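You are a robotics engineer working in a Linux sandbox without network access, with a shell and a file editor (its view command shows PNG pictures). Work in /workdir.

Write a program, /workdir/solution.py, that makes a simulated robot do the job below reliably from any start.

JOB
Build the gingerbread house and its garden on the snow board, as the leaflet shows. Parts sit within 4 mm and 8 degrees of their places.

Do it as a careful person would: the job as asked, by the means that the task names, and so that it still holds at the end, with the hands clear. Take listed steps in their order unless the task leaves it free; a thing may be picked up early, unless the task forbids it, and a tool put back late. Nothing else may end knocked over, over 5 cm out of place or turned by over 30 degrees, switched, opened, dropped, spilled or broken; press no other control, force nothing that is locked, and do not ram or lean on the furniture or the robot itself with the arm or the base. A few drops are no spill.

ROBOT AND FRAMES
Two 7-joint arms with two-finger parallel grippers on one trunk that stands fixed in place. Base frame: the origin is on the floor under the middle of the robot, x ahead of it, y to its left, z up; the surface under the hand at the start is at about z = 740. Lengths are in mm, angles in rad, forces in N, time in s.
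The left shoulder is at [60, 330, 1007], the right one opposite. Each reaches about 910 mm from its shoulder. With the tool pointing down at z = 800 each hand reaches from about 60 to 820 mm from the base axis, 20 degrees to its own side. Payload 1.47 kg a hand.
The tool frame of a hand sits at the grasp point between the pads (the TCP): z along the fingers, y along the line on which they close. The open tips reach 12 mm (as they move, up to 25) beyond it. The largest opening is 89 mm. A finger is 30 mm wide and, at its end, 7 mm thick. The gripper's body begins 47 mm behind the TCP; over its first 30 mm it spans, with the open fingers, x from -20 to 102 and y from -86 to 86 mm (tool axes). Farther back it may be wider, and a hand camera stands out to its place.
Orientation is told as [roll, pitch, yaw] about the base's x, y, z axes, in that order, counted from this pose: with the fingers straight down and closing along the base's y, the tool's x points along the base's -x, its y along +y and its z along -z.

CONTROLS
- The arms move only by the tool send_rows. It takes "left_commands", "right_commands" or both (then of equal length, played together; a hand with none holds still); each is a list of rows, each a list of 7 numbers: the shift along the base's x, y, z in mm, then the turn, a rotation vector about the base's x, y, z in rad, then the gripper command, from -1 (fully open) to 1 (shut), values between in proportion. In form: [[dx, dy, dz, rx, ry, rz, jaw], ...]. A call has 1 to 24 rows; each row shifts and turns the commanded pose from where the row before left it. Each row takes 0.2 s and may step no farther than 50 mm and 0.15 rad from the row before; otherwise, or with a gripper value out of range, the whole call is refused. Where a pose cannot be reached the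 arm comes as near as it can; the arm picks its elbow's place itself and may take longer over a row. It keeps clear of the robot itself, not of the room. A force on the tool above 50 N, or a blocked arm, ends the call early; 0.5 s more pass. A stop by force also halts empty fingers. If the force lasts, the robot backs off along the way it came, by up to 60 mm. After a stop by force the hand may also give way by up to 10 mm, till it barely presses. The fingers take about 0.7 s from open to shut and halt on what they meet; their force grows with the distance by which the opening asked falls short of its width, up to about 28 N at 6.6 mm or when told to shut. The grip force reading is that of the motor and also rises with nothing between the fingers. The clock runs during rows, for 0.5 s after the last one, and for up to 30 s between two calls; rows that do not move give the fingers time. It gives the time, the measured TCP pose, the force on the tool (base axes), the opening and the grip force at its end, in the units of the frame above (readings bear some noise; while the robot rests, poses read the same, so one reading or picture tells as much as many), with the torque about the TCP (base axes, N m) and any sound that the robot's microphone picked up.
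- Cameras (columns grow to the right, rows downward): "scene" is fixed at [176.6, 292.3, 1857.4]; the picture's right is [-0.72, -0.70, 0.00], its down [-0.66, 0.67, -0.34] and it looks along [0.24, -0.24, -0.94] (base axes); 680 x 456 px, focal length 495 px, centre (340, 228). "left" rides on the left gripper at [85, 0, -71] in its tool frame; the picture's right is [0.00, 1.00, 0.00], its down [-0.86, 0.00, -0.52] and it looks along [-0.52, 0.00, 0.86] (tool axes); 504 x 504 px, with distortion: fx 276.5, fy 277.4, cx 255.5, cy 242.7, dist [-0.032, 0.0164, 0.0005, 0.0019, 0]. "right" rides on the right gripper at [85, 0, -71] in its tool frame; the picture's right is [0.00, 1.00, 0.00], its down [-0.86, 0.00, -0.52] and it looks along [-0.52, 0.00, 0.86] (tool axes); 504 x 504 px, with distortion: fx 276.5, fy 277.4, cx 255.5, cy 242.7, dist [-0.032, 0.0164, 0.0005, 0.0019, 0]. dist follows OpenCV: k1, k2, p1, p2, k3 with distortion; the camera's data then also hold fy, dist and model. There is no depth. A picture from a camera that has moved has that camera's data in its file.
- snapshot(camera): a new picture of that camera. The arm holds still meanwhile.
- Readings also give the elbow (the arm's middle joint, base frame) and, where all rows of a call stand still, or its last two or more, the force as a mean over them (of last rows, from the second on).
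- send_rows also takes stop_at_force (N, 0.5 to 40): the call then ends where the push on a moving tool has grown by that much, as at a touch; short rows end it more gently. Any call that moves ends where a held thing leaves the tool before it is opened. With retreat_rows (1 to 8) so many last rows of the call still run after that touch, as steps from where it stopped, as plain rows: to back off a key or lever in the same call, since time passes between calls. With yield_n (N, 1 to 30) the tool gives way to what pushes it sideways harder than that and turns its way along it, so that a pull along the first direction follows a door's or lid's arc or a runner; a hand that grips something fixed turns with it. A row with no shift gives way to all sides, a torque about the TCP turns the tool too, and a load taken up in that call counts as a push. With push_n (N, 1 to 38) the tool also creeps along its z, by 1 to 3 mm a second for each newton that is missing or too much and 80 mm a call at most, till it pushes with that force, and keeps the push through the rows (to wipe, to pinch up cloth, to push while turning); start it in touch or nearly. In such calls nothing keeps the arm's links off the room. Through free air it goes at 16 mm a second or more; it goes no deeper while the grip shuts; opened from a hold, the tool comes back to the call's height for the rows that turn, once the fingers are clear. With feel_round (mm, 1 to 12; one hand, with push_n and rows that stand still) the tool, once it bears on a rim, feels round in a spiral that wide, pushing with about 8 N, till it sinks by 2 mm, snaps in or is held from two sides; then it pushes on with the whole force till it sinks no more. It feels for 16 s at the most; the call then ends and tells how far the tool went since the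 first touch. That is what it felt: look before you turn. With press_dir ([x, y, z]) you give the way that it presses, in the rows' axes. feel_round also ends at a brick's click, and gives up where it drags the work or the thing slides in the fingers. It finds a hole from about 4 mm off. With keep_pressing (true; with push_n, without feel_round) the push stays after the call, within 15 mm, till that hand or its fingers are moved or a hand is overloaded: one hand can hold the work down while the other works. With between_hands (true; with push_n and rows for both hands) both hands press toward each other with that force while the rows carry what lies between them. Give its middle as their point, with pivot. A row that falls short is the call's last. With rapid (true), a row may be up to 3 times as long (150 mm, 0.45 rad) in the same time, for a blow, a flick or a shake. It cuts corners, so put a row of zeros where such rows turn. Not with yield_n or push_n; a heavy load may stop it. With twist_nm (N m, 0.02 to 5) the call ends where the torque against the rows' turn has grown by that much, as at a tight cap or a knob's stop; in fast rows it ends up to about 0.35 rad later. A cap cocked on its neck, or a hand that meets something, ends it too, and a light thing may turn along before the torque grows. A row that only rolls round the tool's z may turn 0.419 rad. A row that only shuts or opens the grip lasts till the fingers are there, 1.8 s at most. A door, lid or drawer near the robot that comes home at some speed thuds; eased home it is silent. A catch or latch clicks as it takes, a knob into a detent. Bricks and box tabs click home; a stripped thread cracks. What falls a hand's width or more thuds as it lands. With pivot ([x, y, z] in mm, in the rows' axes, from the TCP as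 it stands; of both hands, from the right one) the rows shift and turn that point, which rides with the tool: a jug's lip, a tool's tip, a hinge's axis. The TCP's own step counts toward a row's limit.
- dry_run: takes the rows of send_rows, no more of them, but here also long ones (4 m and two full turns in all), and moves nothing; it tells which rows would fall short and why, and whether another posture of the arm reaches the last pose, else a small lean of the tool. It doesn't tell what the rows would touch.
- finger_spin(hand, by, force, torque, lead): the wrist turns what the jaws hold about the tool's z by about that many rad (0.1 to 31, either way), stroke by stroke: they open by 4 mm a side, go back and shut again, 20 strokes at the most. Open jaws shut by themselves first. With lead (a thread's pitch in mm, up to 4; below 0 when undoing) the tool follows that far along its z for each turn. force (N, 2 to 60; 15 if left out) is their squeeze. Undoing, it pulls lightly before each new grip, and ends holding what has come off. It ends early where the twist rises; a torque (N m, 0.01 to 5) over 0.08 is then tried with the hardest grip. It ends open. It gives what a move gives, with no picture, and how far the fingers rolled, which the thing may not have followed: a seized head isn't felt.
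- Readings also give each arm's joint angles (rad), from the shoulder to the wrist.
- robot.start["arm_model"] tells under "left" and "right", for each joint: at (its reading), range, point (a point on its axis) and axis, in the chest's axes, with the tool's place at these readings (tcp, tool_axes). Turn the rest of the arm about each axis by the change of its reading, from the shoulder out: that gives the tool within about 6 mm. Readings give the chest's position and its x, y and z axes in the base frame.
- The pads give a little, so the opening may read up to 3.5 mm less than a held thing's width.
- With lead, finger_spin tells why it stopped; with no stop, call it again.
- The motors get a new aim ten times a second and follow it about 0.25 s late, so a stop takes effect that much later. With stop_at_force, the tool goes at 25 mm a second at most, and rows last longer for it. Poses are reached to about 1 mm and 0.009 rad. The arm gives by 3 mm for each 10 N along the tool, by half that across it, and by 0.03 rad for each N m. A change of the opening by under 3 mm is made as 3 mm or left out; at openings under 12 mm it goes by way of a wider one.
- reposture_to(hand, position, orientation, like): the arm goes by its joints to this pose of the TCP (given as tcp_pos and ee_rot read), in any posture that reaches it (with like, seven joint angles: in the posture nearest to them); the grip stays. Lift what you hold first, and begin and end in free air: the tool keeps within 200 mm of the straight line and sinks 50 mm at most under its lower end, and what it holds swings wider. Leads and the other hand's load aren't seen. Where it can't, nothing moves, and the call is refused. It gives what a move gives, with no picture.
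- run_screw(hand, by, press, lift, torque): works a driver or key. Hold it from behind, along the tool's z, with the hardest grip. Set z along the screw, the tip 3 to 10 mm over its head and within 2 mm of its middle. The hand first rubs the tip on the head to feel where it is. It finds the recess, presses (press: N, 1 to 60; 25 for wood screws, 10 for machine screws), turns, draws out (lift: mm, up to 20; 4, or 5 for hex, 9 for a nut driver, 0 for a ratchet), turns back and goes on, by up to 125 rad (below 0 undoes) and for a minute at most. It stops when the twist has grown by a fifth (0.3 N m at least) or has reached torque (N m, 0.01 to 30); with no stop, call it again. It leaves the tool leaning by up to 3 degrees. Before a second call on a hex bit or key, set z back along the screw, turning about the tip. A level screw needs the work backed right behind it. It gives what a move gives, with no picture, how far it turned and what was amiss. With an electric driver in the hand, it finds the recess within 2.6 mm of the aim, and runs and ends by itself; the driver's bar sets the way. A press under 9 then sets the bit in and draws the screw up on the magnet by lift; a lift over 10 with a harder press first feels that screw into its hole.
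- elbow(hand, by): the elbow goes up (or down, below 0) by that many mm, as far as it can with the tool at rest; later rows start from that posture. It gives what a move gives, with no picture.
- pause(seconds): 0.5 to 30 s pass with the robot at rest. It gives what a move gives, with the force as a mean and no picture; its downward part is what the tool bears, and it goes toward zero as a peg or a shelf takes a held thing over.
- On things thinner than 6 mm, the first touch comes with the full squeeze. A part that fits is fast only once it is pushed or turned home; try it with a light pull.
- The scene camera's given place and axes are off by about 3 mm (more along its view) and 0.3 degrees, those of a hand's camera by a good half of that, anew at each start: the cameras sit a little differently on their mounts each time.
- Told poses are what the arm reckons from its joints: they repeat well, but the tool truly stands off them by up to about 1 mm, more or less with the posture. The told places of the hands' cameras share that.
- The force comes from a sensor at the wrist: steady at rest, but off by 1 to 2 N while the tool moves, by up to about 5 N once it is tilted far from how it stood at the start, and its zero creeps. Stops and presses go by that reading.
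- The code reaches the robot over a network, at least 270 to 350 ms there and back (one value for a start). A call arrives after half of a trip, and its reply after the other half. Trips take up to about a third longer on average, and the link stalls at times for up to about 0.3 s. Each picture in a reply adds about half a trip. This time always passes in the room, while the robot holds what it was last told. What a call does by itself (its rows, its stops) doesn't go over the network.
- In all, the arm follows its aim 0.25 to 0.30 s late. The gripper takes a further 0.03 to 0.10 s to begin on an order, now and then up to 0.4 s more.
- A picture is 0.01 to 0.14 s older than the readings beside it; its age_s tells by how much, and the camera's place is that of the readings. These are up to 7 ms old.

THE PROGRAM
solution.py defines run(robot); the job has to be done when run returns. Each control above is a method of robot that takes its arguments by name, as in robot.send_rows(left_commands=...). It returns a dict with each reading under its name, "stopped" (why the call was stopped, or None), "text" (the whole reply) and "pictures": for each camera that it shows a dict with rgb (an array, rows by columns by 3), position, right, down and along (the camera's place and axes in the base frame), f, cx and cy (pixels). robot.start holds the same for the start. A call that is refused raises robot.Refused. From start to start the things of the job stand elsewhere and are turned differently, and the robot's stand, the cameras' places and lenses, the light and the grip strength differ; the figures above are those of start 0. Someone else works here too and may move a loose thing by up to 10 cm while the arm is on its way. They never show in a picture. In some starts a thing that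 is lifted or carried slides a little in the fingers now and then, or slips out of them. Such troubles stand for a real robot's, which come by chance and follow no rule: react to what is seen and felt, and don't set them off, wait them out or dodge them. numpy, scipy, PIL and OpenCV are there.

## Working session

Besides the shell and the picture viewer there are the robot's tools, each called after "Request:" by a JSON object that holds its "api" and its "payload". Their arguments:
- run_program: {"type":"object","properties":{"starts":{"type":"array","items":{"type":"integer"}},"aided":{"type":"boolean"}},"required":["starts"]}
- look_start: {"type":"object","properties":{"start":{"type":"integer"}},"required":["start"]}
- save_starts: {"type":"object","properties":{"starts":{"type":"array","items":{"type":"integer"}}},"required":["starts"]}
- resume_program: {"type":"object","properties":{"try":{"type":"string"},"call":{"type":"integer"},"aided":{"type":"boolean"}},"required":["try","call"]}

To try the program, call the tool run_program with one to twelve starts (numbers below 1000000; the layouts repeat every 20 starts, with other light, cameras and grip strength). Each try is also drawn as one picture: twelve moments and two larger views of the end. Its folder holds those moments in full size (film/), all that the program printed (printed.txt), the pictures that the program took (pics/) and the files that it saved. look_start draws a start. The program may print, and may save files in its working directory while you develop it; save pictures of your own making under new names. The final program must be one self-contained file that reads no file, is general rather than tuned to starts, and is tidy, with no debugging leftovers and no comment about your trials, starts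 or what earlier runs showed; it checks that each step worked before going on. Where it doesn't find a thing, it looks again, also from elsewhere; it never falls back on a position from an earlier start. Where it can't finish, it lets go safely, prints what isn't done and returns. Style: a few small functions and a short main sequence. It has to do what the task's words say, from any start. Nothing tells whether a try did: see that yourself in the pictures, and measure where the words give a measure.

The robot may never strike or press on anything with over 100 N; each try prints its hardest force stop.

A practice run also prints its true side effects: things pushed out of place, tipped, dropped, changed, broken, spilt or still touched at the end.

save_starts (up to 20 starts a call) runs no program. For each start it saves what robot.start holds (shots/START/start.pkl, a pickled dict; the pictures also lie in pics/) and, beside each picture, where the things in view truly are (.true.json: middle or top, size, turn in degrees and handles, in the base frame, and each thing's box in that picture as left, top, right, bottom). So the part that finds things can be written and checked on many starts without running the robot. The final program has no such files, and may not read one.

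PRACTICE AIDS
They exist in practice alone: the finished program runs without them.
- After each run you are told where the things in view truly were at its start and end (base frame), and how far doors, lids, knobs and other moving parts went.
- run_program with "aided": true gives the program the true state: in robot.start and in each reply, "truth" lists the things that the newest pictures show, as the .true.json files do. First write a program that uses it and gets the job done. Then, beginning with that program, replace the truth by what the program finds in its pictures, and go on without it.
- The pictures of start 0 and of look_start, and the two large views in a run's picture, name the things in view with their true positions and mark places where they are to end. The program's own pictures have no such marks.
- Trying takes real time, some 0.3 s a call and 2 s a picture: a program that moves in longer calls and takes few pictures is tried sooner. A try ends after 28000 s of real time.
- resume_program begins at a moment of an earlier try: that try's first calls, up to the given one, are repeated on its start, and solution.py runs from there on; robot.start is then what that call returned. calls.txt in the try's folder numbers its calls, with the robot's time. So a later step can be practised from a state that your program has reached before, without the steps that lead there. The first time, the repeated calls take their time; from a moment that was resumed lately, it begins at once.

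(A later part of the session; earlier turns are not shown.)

```bash
cd /workdir; ls; wc -l src/*.py; ls runs
```

```text
base.py
dev.py
ev.py
geo.py
kin.py
lg.sh
m1.py
m2.py
m3.py
m4.py
make.py
old
pics
runs
rv.py
sheet.py
shots
solution.py
src
st.py
st2.py
st3.py
st4.py
st5.py
st6.py
start0
survey.py
t1.py
t10.py
t11.py
t12.py
t13.py
t14.py
t15.py
t16.py
t2.py
t3.py
t4.py
t5.py
t6.py
t7.py
t8.py
t9.py
tmp
  169 src/a_geometry.py
  214 src/b_vision.py
  165 src/c_arm.py
  144 src/d_things.py
  466 src/e_job.py
   52 src/f_dev.py
 1210 total
002_start1
003_start0
004_start0
005_start0
006_start0
007_start0
008_start0
009_start0
010_start0
010_start5
011_start0
012_start100
012_start101
012_start102
012_start103
012_start104
012_start105
012_start106
012_start107
012_start108
012_start109
013_start105
014_start104
014_start105
014_start108
015_start100
015_start101
015_start102
015_start103
015_start106
015_start109
015_start111
015_start114
015_start117
015_start118
016_start117
017_start100
017_start101
017_start106
017_start117
018_start100
018_start101
018_start106
018_start117
019_start100
019_start101
019_start103
019_start104
019_start105
019_start107
```

```bash
cd /workdir; cat src/a_geometry.py src/b_vision.py
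```

```text
"""Builds the gingerbread house and its garden on the snow board, in the leaflet's order.

Poses are 4x4 matrices in the base frame (mm).  Every thing has a small solid model.  It is
first found by its colours and then measured by fitting its outline to a hand camera's picture.
"""
from contextlib import suppress

import cv2
import numpy as np
from scipy.spatial.transform import Rotation

# ---------------------------------------------------------------- poses

inv = np.linalg.inv
DOWN = np.diag([-1.0, 1.0, -1.0, 1.0])


def at(x=0.0, y=0.0, z=0.0, roll=0.0, pitch=0.0, yaw=0.0):
    """A pose from a place and three angles in degrees."""
    pose = np.eye(4)
    pose[:3, :3] = Rotation.from_euler("xyz", [roll, pitch, yaw], degrees=True).as_matrix()
    pose[:3, 3] = x, y, z
    return pose


def from_vector(v):
    """A pose from a shift and a rotation vector."""
    pose = np.eye(4)
    pose[:3, :3], pose[:3, 3] = cv2.Rodrigues(np.array(v[3:], float))[0], v[:3]
    return pose


def between(a, b):
    """The shift and the rotation vector, in base axes, that lead from pose a to pose b."""
    turn = Rotation.from_matrix(b[:3, :3] @ a[:3, :3].T).as_rotvec()
    return np.r_[b[:3, 3] - a[:3, 3], turn]


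def apart(a, b):
    """How far two poses differ, in mm and in degrees."""
    v = between(a, b)
    return np.linalg.norm(v[:3]), np.degrees(np.linalg.norm(v[3:]))


def carry(pose, points):
    return np.asarray(points, float) @ pose[:3, :3].T + pose[:3, 3]


def lifted(pose, height):
    return at(z=height) @ pose


def heading(pose):
    return np.degrees(np.arctan2(pose[1, 0], pose[0, 0]))


def level(pose, z):
    """The same place and heading, standing upright at height z."""
    return at(*pose[:2, 3], z, yaw=heading(pose))


# ---------------------------------------------------------------- solid models

class Solid:
    """A union of prisms of one colour: its faces, points along its edges and points all over it."""

    def __init__(self, colour, *prisms, spacing=2.0):
        self.colour, self.faces, edges = colour, [], []
        for rings, low, high, frame in prisms:
            caps = [[carry(frame, np.c_[r, np.full(len(r), h)]) for r in rings] for h in (low, high)]
            self.faces += caps if high > low else caps[:1]
            for a, b in zip(*caps):
                a2, b2 = np.roll(a, -1, 0), np.roll(b, -1, 0)
                edges += zip(a, a2)
                if high > low:
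                    edges += [*zip(b, b2), *zip(a, b)]
                    self.faces += [[np.array(quad)] for quad in zip(a, a2, b2, b)]
        points, tangents = [], []
        for a, b in edges:
            length = np.linalg.norm(b - a)
            count = max(1, int(length / spacing))
            points += [a + (b - a) * (i + 0.5) / count for i in range(count)]
            tangents += [(b - a) / length] * count
        self.points, self.tangents = np.array(points), np.array(tangents)
        self.middle = (self.points.min(0) + self.points.max(0)) / 2
        shrink = np.random.default_rng(0).uniform(0, 0.9, (len(points), 1)) ** 0.3
        self.inside = self.middle + (self.points - self.middle) * shrink


def rectangle(width, depth, x=0.0, y=0.0):
    return np.array([[-1, -1], [1, -1], [1, 1], [-1, 1]]) * [width / 2, depth / 2] + [x, y]


def circle(radius, x=0.0, y=0.0, sides=16):
    angles = np.arange(sides) * 2 * np.pi / sides
    return np.c_[np.cos(angles), np.sin(angles)] * radius + [x, y]


def slab(rings, low, high, frame=at()):
    return rings, low, high, frame


def box(x0, y0, z0, x1, y1, z1):
    return slab([rectangle(x1 - x0, y1 - y0, (x0 + x1) / 2, (y0 + y1) / 2)], z0, z1)


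def plate(colour, half):
    """A standing biscuit from the right half of its outline: x along it, y through it, z up."""
    half = np.array(half, float)
    other = half[::-1][half[::-1, 0] > 0] * [-1, 1]
    return Solid(colour, slab([np.r_[half, other]], -3, 3, at(roll=90)))


def ball(colour, radius=11.0):
    heights = np.sin(np.radians(np.arange(7.5, 90, 15))) * radius
    return Solid(colour, *(slab([circle(np.sqrt(radius ** 2 - h ** 2))], -h, h) for h in heights), spacing=4)


TABLE_Z, BOARD_Z, RACK_Z = 740.0, 760.0, 758.0

GABLE = plate("ginger", [(58, 0), (60, 2), (60, 74.5), (49.3, 85), (47, 82), (47, 41), (39, 41), (39, 82),
                         (36.5, 85), (36.5, 98), (31, 103.5), (35, 109), (35.5, 115), (30, 120.5),
                         (25, 120), (19.5, 115), (0, 134.5)])
WALL = plate("ginger", [(38.7, 0), (41.2, 2.5), (41.2, 30), (48.8, 30), (48.8, 2.5), (51.3, 0), (62, 0), (62, 60)])
DOOR = plate("chocolate", [(14, 0), (16, 2), (16, 44), (14.8, 50.1), (11.3, 55.3), (6.1, 58.8), (0, 60)])
LOWER_TREE = plate("green", [(21.8, 0), (21.8, 13), (28.8, 13), (18, 32), (22.5, 32), (12, 55), (6.3, 55),
                             (3.8, 52.5), (3.8, 33.5)])
UPPER_TREE = plate("green", [(3.8, 21), (3.8, 3), (6.3, 0), (28.8, 0), (18.5, 19), (22.5, 19), (12.5, 39.5),
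                             (15.5, 39.5), (0, 68)])
FENCE = plate("wood", [(30, 0), (32, 2), (32, 36), (24, 44), (16, 36), (8, 44), (0, 36)])
ROOF = Solid("ginger", slab([rectangle(140, 100), *(rectangle(11, 17.5, x, 13.5) for x in (-45, 45))], 0, 6))
KNOB = Solid("pink", slab([circle(9, 0, 4.5)], 6, 22))
CANE = Solid("striped", slab([circle(6)], -65, 65, at(pitch=90)))
STICK = Solid("white", slab([circle(2.5)], -44, -12))
HOLE = Solid("black", slab([circle(3.3)], 0, 0))
CUTS = [circle(3.3, -27, -80, 8), circle(3.3, 27, -80, 8),
        *(rectangle(length, 7.6, x, y) for length, x, y in [(121.2, 0, -22), (121.2, 0, 68), (33.2, 0, -35), (45.2, -113, -22),
                                                            (45.2, 113, -22), (65.2, -85, -82), (65.2, 85, -82)])]
OPENINGS = Solid("black", slab(CUTS, 0, 0))
BOARD = Solid("snow", slab([rectangle(296, 200, 0, -2), *CUTS], 0, 0))
BOARD_SIDES = Solid("not gold", box(-148, -102, -12.5, 148, 98, 0))
GARDEN_RACK = Solid("wood", box(-100, -80, -18, 100, 80, 0), spacing=4)
WALL_RACK = Solid("baked", box(-75, -76, -18, 75, 76, 0), spacing=4)
LEAFLET = Solid("white", slab([rectangle(420, 297, 0, 148.5)], 0, 0, at(roll=62)), spacing=4)
DRAWINGS = carry(at(roll=62), [(x + dx, y + dy, 0) for x, y in [(-145, 45), (-20, 55), (126, 55), (-145, 135), (-45, 135),
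                                                                (55, 135), (155, 135), (53, 228), (160, 228)]
                               for dx, dy in circle(12, sides=6)])
PAD = np.array([(15.7, -22), (15.7, 11), (14.4, 12.3), (-14.4, 12.3), (-15.7, 11), (-15.7, -22)])
OPEN_PADS = Solid("black", *(slab([PAD], y, y + 6.8, at(roll=90)) for y in (-52, 45.2)), spacing=1)


def fingertip(width):
    """How far the fingers reach beyond the tool point at this opening."""
    return np.sqrt(55 ** 2 - (width / 2 - 8.9) ** 2) - 29.7


def hand_boxes(width):
    """The hand in tool axes as boxes (low corner, high corner): pads, links, body, camera and wrist."""
    y, z = width / 2, fingertip(width)
    finger = np.array([(-15.7, y, z - 35, 15.7, y + 7, z), (-9, y, z - 45, 9, y + 12.5, z - 7),
                       (-15, y, -50, 15, y + 22, z - 40), (-13, y, -75, 13, y + 49, z - 60)])
    mirrored = finger[:, [0, 4, 2, 3, 1, 5]] * [1, -1, 1, 1, -1, 1]
    body = [(-24, -50, -60, 24, 50, -46), (-37, -50, -150, 37, 50, -58), (-60, -20, -115, -37, 20, -80),
            (72, -24, -97, 110, 24, -62), (-55, -55, -300, 55, 55, -150)]
    return np.array([row for pair in zip(finger, mirrored) for row in pair] + body)


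def hand_solid(width, first=0):
    return Solid("black", *(box(*corners) for corners in hand_boxes(width)[first:-2]), spacing=500)

# ---------------------------------------------------------------- pictures

HUES = {"blue": (-0.14, 0.09), "neutral": (0.02, -0.01), "ginger": (0.44, -0.42), "wood": (0.19, -0.44),
        "green": (-0.45, -0.65), "red": (0.87, -0.09), "yellow": (0.07, -0.88), "pink": (0.28, 0.07)}


def ramp(value, low, high):
    return np.clip((value - low) / (high - low), 0, 1)


def colour_maps(rgb):
    """For each material, how much each pixel looks like it (0 to 1)."""
    smooth = cv2.GaussianBlur(rgb, (0, 0), 0.7) + 6
    red, blue = (np.log(smooth[..., i] / smooth[..., 1]) for i in (0, 2))
    gaps = np.array([np.hypot(red - r, blue - b) for r, b in HUES.values()])
    odds = np.exp((gaps.min(0) - gaps) / 0.035)
    value, pale = smooth.max(2), smooth.min(2)
    maps = dict(zip(HUES, odds / odds.sum(0) * ramp(value, 25, 45)))
    maps["white"] = maps["neutral"] * ramp(value, 85, 125)
    maps["black"] = ramp(value, 85, 50) * ramp(np.abs(red - blue), 0.35, 0.2)
    maps["snow"] = maps["white"] * ramp(pale / cv2.dilate(pale, np.ones((11, 11))), 0.65, 0.87)
    maps["not gold"] = 1 - maps["yellow"]
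    maps["striped"] = maps["white"] + maps["red"] + maps["pink"]
    maps["chocolate"] = ramp(red, 0.12, 0.22) * ramp(value, 135, 105) * ramp(red + blue, -0.2, -0.08)
    maps["baked"] = maps["ginger"] + maps["wood"]
    maps["rosy"] = maps["red"] + maps["pink"]
    maps["printed"] = maps["baked"] + maps["rosy"]
    return {name: m.astype(np.float32) for name, m in maps.items()}


def sample(image, uv):
    """The image's values at pixel places; 0 outside of it."""
    flat = np.asarray(uv, np.float32).reshape(len(uv), -1, 2)
    values = cv2.remap(image, flat[..., 0], flat[..., 1], cv2.INTER_LINEAR)
    return values.reshape(np.shape(uv)[:-1] + image.shape[2:])


class View:
    """A picture without distortion, with its camera's pose and its colour maps."""

    def __init__(self, picture, gains=1.0, mount=at()):
        f = picture["f"]
        self.lens = np.array([[f, 0, picture["cx"]], [0, picture.get("fy", f), picture["cy"]], [0, 0, 1]])
        rgb = (picture["rgb"] * gains).astype(np.float32)
        grid = cv2.initUndistortRectifyMap(self.lens, np.array(picture.get("dist", [0.0] * 5), float), None,
                                           self.lens, rgb.shape[1::-1], cv2.CV_32FC1)
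        self.rgb = cv2.remap(rgb, *grid, cv2.INTER_CUBIC, borderMode=cv2.BORDER_REPLICATE).clip(0, 255)
        self.maps = colour_maps(self.rgb)
        axes = np.array([picture["right"], picture["down"], picture["along"]]).T
        self.pose = from_vector(np.r_[picture["position"], Rotation.from_matrix(axes).as_rotvec()]) @ mount

    def project(self, points):
        seen = carry(inv(self.pose), points) @ self.lens.T
        return seen[..., :2] / np.maximum(seen[..., 2:], 1.0)

    def cover(self, bodies, scale=1):
        """A mask of the pixels that the (solid, pose) pairs fill."""
        mask = np.zeros(np.array(self.rgb.shape[:2]) * scale, np.uint8)
        for solid, pose in bodies:
            to_camera = inv(self.pose) @ pose
            for face in solid.faces:
                rings = [carry(to_camera, ring) @ self.lens.T for ring in face]
                if rings[0][:, 2].min() > 5:
                    corners = [((r[:, :2] / r[:, 2:] + 0.5) * scale - 0.5) * 16 for r in rings]
                    cv2.fillPoly(mask, [c.round().astype(np.int32) for c in corners], 1, shift=4)
        return mask.astype(np.float32)

    def hidden_by(self, bodies):
        return cv2.dilate(self.cover(bodies), np.ones((7, 7)))


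def outline(view, solid, pose, hidden, floor=0.0):
    """A solid's colour, its edge points on the visible outline, and their outward normals in the picture."""
    points = carry(pose, solid.points)
    uv = view.project(points)
    along = view.project(points + 0.5 * solid.tangents @ pose[:3, :3].T) - uv
    length = np.linalg.norm(along, axis=1, keepdims=True) + 1e-9
    normals = along[:, ::-1] * [1, -1] / length
    filled = view.cover([(solid, pose)], 3)
    inward = np.subtract(*(sample(filled, (uv + s * normals) * 3 + 1) for s in (-0.9, 0.9)))
    keep = (uv > 8).all(1) & (uv < np.array(view.rgb.shape[1::-1]) - 9).all(1) & (points[:, 2] > floor)
    keep &= (np.abs(inward) > 0.8) & (length[:, 0] > 0.05) & (sample(hidden, uv) == 0)
    return solid.colour, points[keep], (normals * np.sign(inward)[:, None])[keep]


def edge_offsets(view, colour, uv, normals, reach):
    """How far along each normal the colour ends, and whether it clearly does.  Close by, any edge will do."""
    steps = np.arange(-reach - 3, reach + 3.1, 0.5)
    line = uv[:, None] + normals[:, None] * steps[:, None]
    kernel = np.array([[1, 1, 1, 1, 1, 0, 0, 0, -1, -1, -1, -1, -1]], np.float32) / 5
    drop = cv2.filter2D(sample(view.maps[colour], line), -1, kernel)[:, 6:-6]
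    if reach <= 3:
        change = cv2.filter2D(np.log(sample(view.rgb, line) + 8), -1, kernel)[:, 6:-6]
        drop = np.maximum(drop, 0.8 * np.tanh(2.5 * np.linalg.norm(change, axis=2)))
    best = np.argmax(drop - 0.25 * np.abs(steps[6:-6]) / max(reach, 6), axis=1)
    offsets, span = steps[6:-6][best], np.arange(-2.5, 2.6, 0.5)
    clear = drop[np.arange(len(uv)), best] > 0.4
    for _ in range(2):
        rgb = sample(view.rgb, uv[:, None] + normals[:, None] * (offsets[:, None] + span)[..., None])
        contrast = rgb[:, 0] - rgb[:, -1]
        share = ((rgb - rgb[:, -1:]) * contrast[:, None]).sum(2) / ((contrast ** 2).sum(1)[:, None] + 1)
        offsets = offsets + np.clip((share[:, 1:-1].sum(1) + 0.5) * 0.5 - 2.5, -1, 1)
    return offsets, clear & (np.linalg.norm(contrast, axis=1) > 10)


def fit(view, outlines, frame, slack, reach=10, squash=0.0):
    """The rigid motion that brings outlines onto a picture's edges, and the share of them that it confirms.

    slack holds how far they may be off along (mm) and about (degrees) the axes of frame,
    and squash by what part they may have given along its y.
    """
    outlines = [o for o in outlines if len(o[1])]
    slack = np.r_[slack[:3], np.radians(slack[3:]), squash, 0.3] + 1e-9
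    state = np.zeros(8)  # the shift, the turn, the squash, and how much blur widens the outline

    def pixels(points, state):
        return view.project(carry(frame @ from_vector(state[:6]) @ np.diag([1, 1 + state[6], 1, 1]) @ inv(frame), points))

    for span in (reach, reach, max(3, reach // 2), 3, 2):
        rows, offsets = [np.zeros((0, 8))], [[]]
        for colour, points, normals in outlines:
            uv = pixels(points, state)
            found, clear = edge_offsets(view, colour, uv, normals, span)
            slopes = [((pixels(points, state + d) - uv) * normals).sum(1) / 1e-4 for d in np.eye(7, 8) * 1e-4]
            rows.append(np.c_[np.transpose(slopes), np.ones(len(uv))][clear])
            offsets.append(found[clear] - state[7])
        rows, offsets, step = np.vstack(rows) * slack, np.concatenate(offsets), np.zeros(8)
        for width in np.geomspace(span, max(0.35, span / 8), 8):
            weights = 0.15 / width ** 2 / (1 + ((offsets - rows @ step) / width) ** 2) ** 2
            step = np.linalg.solve(rows.T * weights @ rows + np.eye(8), rows.T * weights @ offsets - state / slack)
        state += step * slack
    fit.state, fit.total, fit.outlines = state, sum(len(o[1]) for o in outlines), [(c, pixels(p, state), n) for c, p, n in outlines]  # DEV
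    confirmed = (np.abs(offsets - rows @ step) < 1).sum()
    return frame @ from_vector(state[:6]) @ inv(frame), confirmed / max(sum(len(o[1]) for o in outlines), 30)


def foot_shift(view, solid, pose, shifts, hidden):
    """Which of the shifts puts a solid's lowest edges where the snow begins, and how clearly they show there.

    A white stick is told from the snow by its shade, a plate from its own shadow by its colour.
    """
    top, channels = (1, [-2, 0, 2.5]) if solid.colour not in ("white", "black") else (15, [0, 0, 1])
    _, points, normals = outline(view, solid, pose, view.hidden_by([view.hand]))
    heights = carry(inv(pose), points)[:, 2:] - solid.points[:, 2].min()
    points, normals, heights = (values[heights[:, 0] < top] for values in (points, normals, heights))
    sides = (np.abs(normals[:, 0]) > 0.8) & (top > 1)
    if sides.all():
        return np.zeros(3), 0.0
    uv = view.project(points + shifts[:, None] * (1 - heights / 44))
    light = np.log(cv2.GaussianBlur(view.rgb, (0, 0), 0.6) + 8) @ np.float32(channels)
    rise = np.tanh(2 * (sample(light, uv + 1.2 * normals) - sample(light, uv - 1.2 * normals))) * (1 - sample(hidden, uv))
    clarity = rise[:, ~sides].mean(1).clip(0) * (np.abs(rise[:, sides]).sum(1) + 0.01) / (sides.sum() + 0.01)
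    spread = (shifts ** 2).sum(1)
    index = np.argmax(clarity / (1 + spread / spread.max()))
    foot_shift.uv = uv[index]  # DEV
    return shifts[index], np.sqrt(clarity[index])


def white_balance(rgb):
    """The gains that make the palest pixels grey."""
    pale = rgb.min(2)
    white = rgb[pale >= np.percentile(pale, 92)].mean(0)
    return white.mean() / white


def camera_offset(view, tool):
    """The camera's offset from its told place, from where its picture shows the open pads."""
    hidden = view.hidden_by([(hand_solid(89, first=2), tool)])
    motion, share = fit(view, [outline(view, OPEN_PADS, tool, hidden)], view.pose, [2, 2, 3, 0, 0, 0.2], reach=14)
    return inv(motion @ view.pose) @ view.pose, share


def turned(points, yaw):
    cos, sin = np.cos(yaw), np.sin(yaw)
    return cos * points[..., 0] - sin * points[..., 1], sin * points[..., 0] + cos * points[..., 1]


def likeness(view, maps, marks, places):
    """How well the picture shows the marks, for each place (x, y, yaw) of a thing."""
    scores = []
    for colour, points in marks.items():
        x, y = turned(points, places[:, 2:])
        world = np.stack(np.broadcast_arrays(places[:, :1] + x, places[:, 1:2] + y, points[:, 2]), -1)
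        scores.append(sample(maps[colour], view.project(world)).mean(1))
    return np.prod(np.add(scores, 0.02), 0) ** (1 / len(marks))


def guesses(view, chance, points, random, count=6000):
    """Places (x, y, yaw) that put one of the points on a pixel of its colour."""
    rows, columns = np.nonzero(chance >= min(0.5, chance.max()))
    pixels, points = random.choice(np.c_[columns, rows, np.ones(len(rows))], count), random.choice(points, count)
    rays, yaw = pixels @ inv(view.lens).T @ view.pose[:3, :3].T, random.uniform(-np.pi, np.pi, count)
    spots = view.pose[:3, 3] + rays * ((points[:, 2] - view.pose[2, 3]) / np.minimum(rays[:, 2], -0.01))[:, None]
    return np.c_[spots[:, :2] - np.transpose(turned(points, yaw)), yaw]


def search(view, hidden, marks, near, radius):
    """The likeliest place of a thing on the floor plan, within a radius, and its score.

    marks holds, by colour, points in the thing's own plan with their heights over the floor.
    """
    random = np.random.default_rng(0)
    maps = {colour: np.where(hidden > 0, np.float32(0.1), view.maps[colour]) for colour in marks}
    size = np.ptp(marks["blue"][:, :2], axis=0).max() / 2
    places = [guesses(view, maps[colour], marks[colour], random) for colour in marks if colour != "blue"]
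    places = np.vstack([[[*near, 0]] * 80, *(p[np.hypot(*(p[:, :2] - near).T) < radius][:2000] for p in places)])
    places = places[np.argsort(-likeness(view, maps, marks, places))[:80]]
    for spread in np.geomspace(0.3, 0.01, 12):
        trials = places[:, None] + random.normal(0, spread, (80, 9, 3)) * [size, size, 1] * (np.arange(9) > 0)[:, None]
        scores = likeness(view, maps, marks, trials.reshape(-1, 3)).reshape(80, 9)
        places = trials[np.arange(80), scores.argmax(1)]
    x, y, yaw = places[scores.max(1).argmax()]
    return at(x, y, yaw=np.degrees(yaw)), scores.max()
```

```bash
cd /workdir; cat src/c_arm.py src/d_things.py
```

```text
# ---------------------------------------------------------------- the arms

TRAVEL_Z, WRIST = 1040.0, 247.0
JAW_WIDTHS, JAW_COMMANDS = [0, 7.9, 22, 44.8, 66.8, 88.7], [0.975, 0.8, 0.5, 0, -0.5, -1]


class Failure(Exception):
    """A step did not work."""


class Arm:
    """One arm with its hand and camera: what it reads, where it can reach, and its moves."""

    def __init__(self, robot, side):
        self.robot, self.side, self.sign = robot, side, 1 if side == "left" else -1
        start, model = robot.start, robot.start["arm_model"][side]
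        chest, self.tool = at(*start["chest position"]), at(*model["tcp"])
        chest[:3, :3], self.tool[:3, :3] = np.transpose(start["chest axes"]), np.transpose(model["tool_axes"])
        self.tool = chest @ self.tool
        self.points, self.axes = carry(chest, model["point"]), model["axis"] @ chest[:3, :3].T
        self.zero, self.limits = np.array(model["at"]), np.transpose(model["range"])
        self.jaw, self.gains, self.mount, self.trust = -1.0, 1.0, at(), 0.0
        self.read(start)

    def read(self, reply):
        self.pose = at(*reply[self.side + "_tcp_pos"], *np.degrees(reply[self.side + "_ee_rot"])) @ DOWN
        self.joints = np.array(reply[self.side + "_joint angles"])
        self.width, self.pinch = reply[self.side + "_gripper_width"], reply[self.side + "_gripper_force"]
        self.reply = reply  # DEV

    @property
    def holds(self):
        return self.pinch > 1.2

    def force(self): return np.array(self.reply[self.side + "_contact_force"])  # DEV
    def calibrate(self, picture):
        self.gains = white_balance(picture["rgb"])
        mount, share = camera_offset(View(picture, self.gains), self.pose)
        if share > self.trust:
            self.mount, self.trust = mount, share

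    def look(self):
        self.read(self.robot.pause(seconds=0.5))
        picture = self.robot.snapshot(camera=self.side)["pictures"][self.side]
        if self.width > 88:
            self.calibrate(picture)
        view = View(picture, self.gains, self.mount)
        view.hand = hand_solid(self.width), self.pose
        return view

    def forward(self, joints):
        """The tool's pose at these joint angles, and how it moves with each of them."""
        pose, points, axes = np.eye(4), [], []
        for point, axis, angle in zip(self.points, self.axes, joints - self.zero):
            points.append(carry(pose, point))
            axes.append(pose[:3, :3] @ axis)
            turn = from_vector(np.r_[point, axis * angle])
            turn[:3, 3] -= turn[:3, :3] @ point
            pose = pose @ turn
        pose = pose @ self.tool
        return pose, np.c_[np.cross(axes, pose[:3, 3] - points), axes].T

    def posture(self, tool):
        """Joint angles that reach a pose with the elbow up, and their strain (infinite out of reach)."""
        x, y = (tool[:3, 3] - self.points[0])[:2]
        joints = np.array([np.arctan2(y, x) * self.axes[0, 2], 0.3, 0, 1.8, 0, 0.9, 0])
        scale, pull = np.array([0.005] * 3 + [1] * 3), np.array([0, 0, 2, 0, 1, 0, 0]) * 1e-3
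        joints[6] = between(self.forward(joints)[0], tool)[5] * np.sign(self.forward(joints)[1][5, 6])
        for _ in range(30):
            pose, slopes = self.forward(joints)
            error, slopes = between(pose, tool) * scale, slopes * scale[:, None]
            step = np.linalg.solve(slopes.T @ slopes + np.diag(pull + 2e-3), slopes.T @ error - pull * joints)
            joints += step / max(1, np.abs(step).max() / 0.5)
            if np.abs(step).max() < 0.004:
                break
        joints[6] = (joints[6] + np.pi) % (2 * np.pi) - np.pi
        margins = np.r_[joints - self.limits[0], self.limits[1] - joints, joints[3] - 0.3]
        if np.abs(error).max() > 0.012 or margins.min() < 0:
            return joints, np.inf
        awkward = joints[2] ** 2 + joints[4] ** 2 + joints[0] ** 2 + 5 * np.exp(-abs(joints[5]) / 0.2)
        across = -self.sign * carry(tool, [0, 0, -WRIST])[1]
        return joints, np.exp(-margins / 0.15).sum() + 0.1 * awkward + np.exp((across - 260) / 30)

    def ceiling(self, pose):
        """How high the tool can go over this place, turned as it is."""
        wrist = carry(pose, [0, 0, -WRIST]) - self.points[0]
        return pose[2, 3] - wrist[2] + np.sqrt(max(0.0, 625 ** 2 - (np.hypot(*wrist[:2]) - 76) ** 2))

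    def rows(self, path, step):
        rows = []
        for a, b in zip([self.pose, *path], path):
            change = between(a, b)
            count = int(np.ceil(max(np.linalg.norm(change[:3]) / step, np.linalg.norm(change[3:]) / 0.14, 1)))
            rows += [[*map(float, change / count), self.jaw]] * count
        return rows

    def send(self, rows, **options):
        """Plays rows; tells why they were stopped, if they were."""
        for first in range(0, len(rows), 24):
            reply = self.robot.send_rows(**{self.side + "_commands": rows[first:first + 24]}, **options)
            self.read(reply)
            if reply["stopped"]:
                return reply["stopped"]

    def move(self, *path, step=45):
        stopped = self.send(self.rows(path, step) + [[0, 0, 0, 0, 0, 0, self.jaw]] * 2)
        gap, angle = apart(self.pose, path[-1])
        if stopped or gap > 5 or angle > 3:
            raise Failure(stopped or f"the {self.side} arm fell short by {gap:.0f} mm and {angle:.0f} degrees")

    def feel(self, goal, step=5, force=2, **options):
        """Moves till the hand touches something; tells whether it did."""
        stopped = self.send(self.rows([goal], step), stop_at_force=force, **options)
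        if stopped and "force" not in stopped:
            raise Failure(stopped)
        return bool(stopped)

    def set_width(self, *widths):
        for width in widths:
            self.jaw = float(np.interp(width, JAW_WIDTHS, JAW_COMMANDS))
            self.send([[0, 0, 0, 0, 0, 0, self.jaw]])

    def grip(self, width, force):
        """Closes on a thing of this width, no further than that force needs; tells whether it holds it."""
        for more in (0.8, 1.5, 2.2):
            self.set_width(width + 4, width - more - force / 4.2)
            log(f"   grip {more} width {self.width} force {self.pinch}")  # DEV
            if self.pinch > 0.7 * force:
                break
        return self.pinch > 0.4 * force and abs(self.width - width) < 2.5

    def route(self, goal, joints):
        """A way up, across and down to a pose, along which the hand turns as the joints allow."""
        path, count = [], int(2 + min(16, np.abs(joints - self.joints).max() / 0.25))
        for s in np.linspace(0, 1, count):
            pose = self.forward(self.joints + s * (joints - self.joints))[0] if 0 < s < 1 else (goal if s else self.pose).copy()
            pose[:3, 3] = self.pose[:3, 3] + s * (goal - self.pose)[:3, 3]
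            path.append(lifted(pose, max(0.0, min(TRAVEL_Z, self.ceiling(pose)) - pose[2, 3])))
        return [*path, goal]

    def travel(self, goal):
        if np.hypot(*(goal - self.pose)[:2, 3]) < 30 and apart(self.pose, goal)[1] < 20:
            return self.move(goal)
        joints, strain = self.posture(goal)
        path = self.route(goal, joints)
        legs = [[*map(float, between(a, b)), self.jaw] for a, b in zip([self.pose, *path], path)]
        verdict = self.robot.dry_run(**{self.side + "_commands": legs})["text"]
        if "fall short" not in verdict:
            return self.move(*path)
        log("   dry run:", verdict, self.joints, joints)  # DEV
        self.move(path[0])
        angles = Rotation.from_matrix((goal @ DOWN)[:3, :3]).as_euler("xyz")
        try:
            self.read(self.robot.reposture_to(hand=self.side, position=path[-2][:3, 3].tolist(),
                                              orientation=angles.tolist(), like=joints.tolist()))
        except self.robot.Refused as refusal:
            raise Failure(f"the {self.side} arm finds no way there") from refusal
        self.move(goal)

    def park(self):
        homes = [at(300, 520 * self.sign, 1100, yaw=yaw * self.sign) @ DOWN for yaw in range(70, 370, 30)]
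        if apart(self.pose, homes[0])[0] > 20:
            self.travel(min(homes, key=lambda home: abs(self.posture(home)[0][6] - self.joints[6])))


# ---------------------------------------------------------------- the things of the job

class Thing:
    """A thing with its pose relative to its base: the board, a rack, an arm, or None for the table.

    signs holds, by colour, further points of it that help to tell it from other things.
    """

    def __init__(self, name, solids, local, base=None, **signs):
        self.name, self.solids, self.local, self.base, self.signs = name, solids, local, base, signs
        self.found = base is not None
        self.points = np.vstack([solid.points for solid in solids])

    @property
    def pose(self):
        return self.local if self.base is None else self.base.pose @ self.local

    @property
    def middle(self):
        return carry(self.pose, self.solids[0].middle)

    def put(self, pose, base):
        self.base, self.local = base, pose if base is None else inv(base.pose) @ pose


class Part(Thing):
    """A thing to be built in.

    It may stand at any of goals on the board.  Unless that is in a slot or hole of the board, it
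    goes in against its own z, by depth, if it is within play.  lying is its pose on the table.
    There low_grips take it so that it can be built in, and turning_grips so that it can be laid anew.
    """

    def __init__(self, name, solids, local, base, goals, lying, grips, low_grips=None, turning_grips=None,
                 depth=0, play=(2.5, 2.5), **signs):
        super().__init__(name, solids, local, base, **signs)
        self.goals, self.lying, self.depth, self.play, self.grip = goals, lying, depth, play, None
        self.grips, self.low_grips, self.turning_grips = grips, low_grips or grips, turning_grips or grips

    def lose(self):
        self.base, self.local, self.found = None, self.lying, False


class Grip:
    """A way to hold a part: the opening, the force, the fingertips' pose in its frame, and how much less it is liked."""

    def __init__(self, width, force, tips, drawback=0.0):
        self.width, self.force, self.drawback = width, force, drawback
        self.tool = tips @ DOWN @ at(z=-fingertip(width))
        self.opening = max(28, width + 14)


class Seat:
    """A part's goal on a base, and the way into it.  Offsets count from the rim, where the part's tip enters.

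    A plate goes into a slot with one corner ahead, a little inside of the slot's end on that side.
    """

    def __init__(self, part, base, goal):
        points = carry(goal, part.points)
        bottom = points[:, 2].min()
        self.base, self.goal, self.in_hole = base, goal, base is not None and bottom < -5
        self.depth, self.play, self.side, self.lean, end = part.depth, part.play, 0, at(), goal
        if self.in_hole:
            foot = points[points[:, 2] < bottom + 3]
            (x, y, _), half = (foot.min(0) + foot.max(0)) / 2, np.ptp(foot[:, 0]) / 2
            self.depth, self.side = -bottom, 0 if half < 5 else 1 if x > -1 else -1
            self.play = (20, 0.6) if self.side else (0.8, 0.8)
            self.lean = at(x=-3.5 * self.side, pitch=self.side * np.degrees(3 / half))
            end = at(x + self.side * half, y, bottom)
        self.tip, self.rim = inv(goal) @ end, end @ at(z=self.depth)

    def world(self, pose):
        return pose if self.base is None else self.base.pose @ pose

    def pose(self, x=0.0, y=0.0, z=0.0):
        return self.world(self.rim @ at(x, y, z) @ self.lean @ inv(self.tip))

    def offset(self, pose):
        return (inv(self.world(self.rim)) @ pose @ self.tip)[:3, 3] - self.lean[:3, 3]

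    def shifted(self, pose, *shift):
        rim = self.world(self.rim)
        return rim @ at(*shift) @ inv(rim) @ pose


def face_grips(height):
    return [Grip(6, 18, at(z=height, pitch=lean, yaw=yaw), abs(lean) / 100) for yaw in (0, 180) for lean in (0, -20, 20)]


def edge_grips(width, force, out, leans):
    return [Grip(width, force, at(0, side * out * np.sign(lean), 17.5 + 15.7 * np.sin(np.radians(abs(lean))),
                                  pitch=lean, yaw=90 * side), 0.3 * rank)
            for side in (-1, 1) for rank, lean in enumerate(leans)]


def corner_grips(width, force, spot, inset, yaws, leans):
    """Grips on a lying part, at a spot of it that lies inset from the pads' lowest corner."""
    return [Grip(width, force, spot @ at(pitch=lean, yaw=yaw) @ at(x=(inset - 15.7) * np.sign(lean), z=-inset),
                 abs(lean - leans[0]) / 50 + abs(np.sin(np.radians(yaw)))) for yaw in yaws for lean in leans]


def both_ways(pose):
    return [pose, pose @ at(yaw=180)]


def parts_in_order(wall_rack, garden_rack):
    """The parts as the leaflet lists them; the board's x points right and its y to the back."""
    def racked(name, solid, rack, x, y, goal, grips, width, spot, depth=0):
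        force, spot = min(16, grips[0].force), spot @ at(pitch=-90, yaw=-90)
        return Part(name, [solid], at(x, y, -11), rack, both_ways(goal), at(z=TABLE_Z + 3, roll=90), grips,
                    corner_grips(width, force, spot, 2.1, [0], (52, 44)),
                    corner_grips(width, force, spot, 2.1, (0, 180), (35, -35)), depth)

    def roof(side):
        goal = at(0, 23, 122.5, yaw=90 * side) @ at(roll=45) @ at(y=-47.5)
        grips = [Grip(18, 6.5, at(0, 4.5, 8.5, yaw=yaw), yaw % 180 / 60) for yaw in (0, 90, 180, 270)]
        return Part("roof panel", [ROOF, KNOB], at(z=TABLE_Z), None, [goal], at(z=TABLE_Z), grips,
                    depth=12, play=(1.2, 2.5), pink=KNOB.inside)

    def lollipop(colour, x):
        lying, hold = at(z=TABLE_Z + 11, pitch=78), (22, 10, at(pitch=-78), 6.6)
        return Part(colour + " lollipop", [ball(colour), STICK], lying, None,
                    [at(x, -80, 32, yaw=yaw) for yaw in range(0, 360, 15)], lying, corner_grips(*hold, [0], (52, 42, 30, 16)),
                    turning_grips=corner_grips(*hold, (0, 25, -25, 180, 155, 205), (0, 20, -20)), white=STICK.inside)

    return [
        *(racked("gable", GABLE, wall_rack, 0, y, at(0, row, -12), face_grips(98), 73, at(z=92))
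          for y, row in ((57, 68), (19, -22))),
        *(racked("side wall", WALL, wall_rack, 0, y, at(x, 23, 0, yaw=90), face_grips(34), 60, at(z=30, pitch=90), 73)
          for y, x in ((-19, 43), (-57, -43))),
        racked("door", DOOR, garden_rack, -55, -20, at(0, -35, -12), edge_grips(32, 20, 8.5, (-25, -32, 40)), 32, at(z=35)),
        roof(-1), roof(1),
        Part("candy stick", [CANE], at(z=758), None, both_ways(at(0, 23, 131, yaw=90)), at(z=TABLE_Z + 6),
             [Grip(12, 11, at(z=-3.5, yaw=yaw)) for yaw in (0, 180)], rosy=CANE.inside),
        *(racked("lower tree", LOWER_TREE, garden_rack, 50, y, at(x, -22, -12), face_grips(26), 45, at(z=32))
          for x, y in ((-113, -60), (113, -20))),
        *(racked("upper tree", UPPER_TREE, garden_rack, 50, y, at(x, -22, 1, yaw=90), face_grips(46), 31, at(z=39.5), 42)
          for x, y in ((-113, 20), (113, 60))),
        *(racked("fence", FENCE, garden_rack, -55, y, at(x, -82, -12), edge_grips(64, 13, 0, (0, -15, 35)), 64, at(z=31))
          for x, y in ((-85, 20), (85, 60))),
        lollipop("red", -27), lollipop("yellow", 27)]
```

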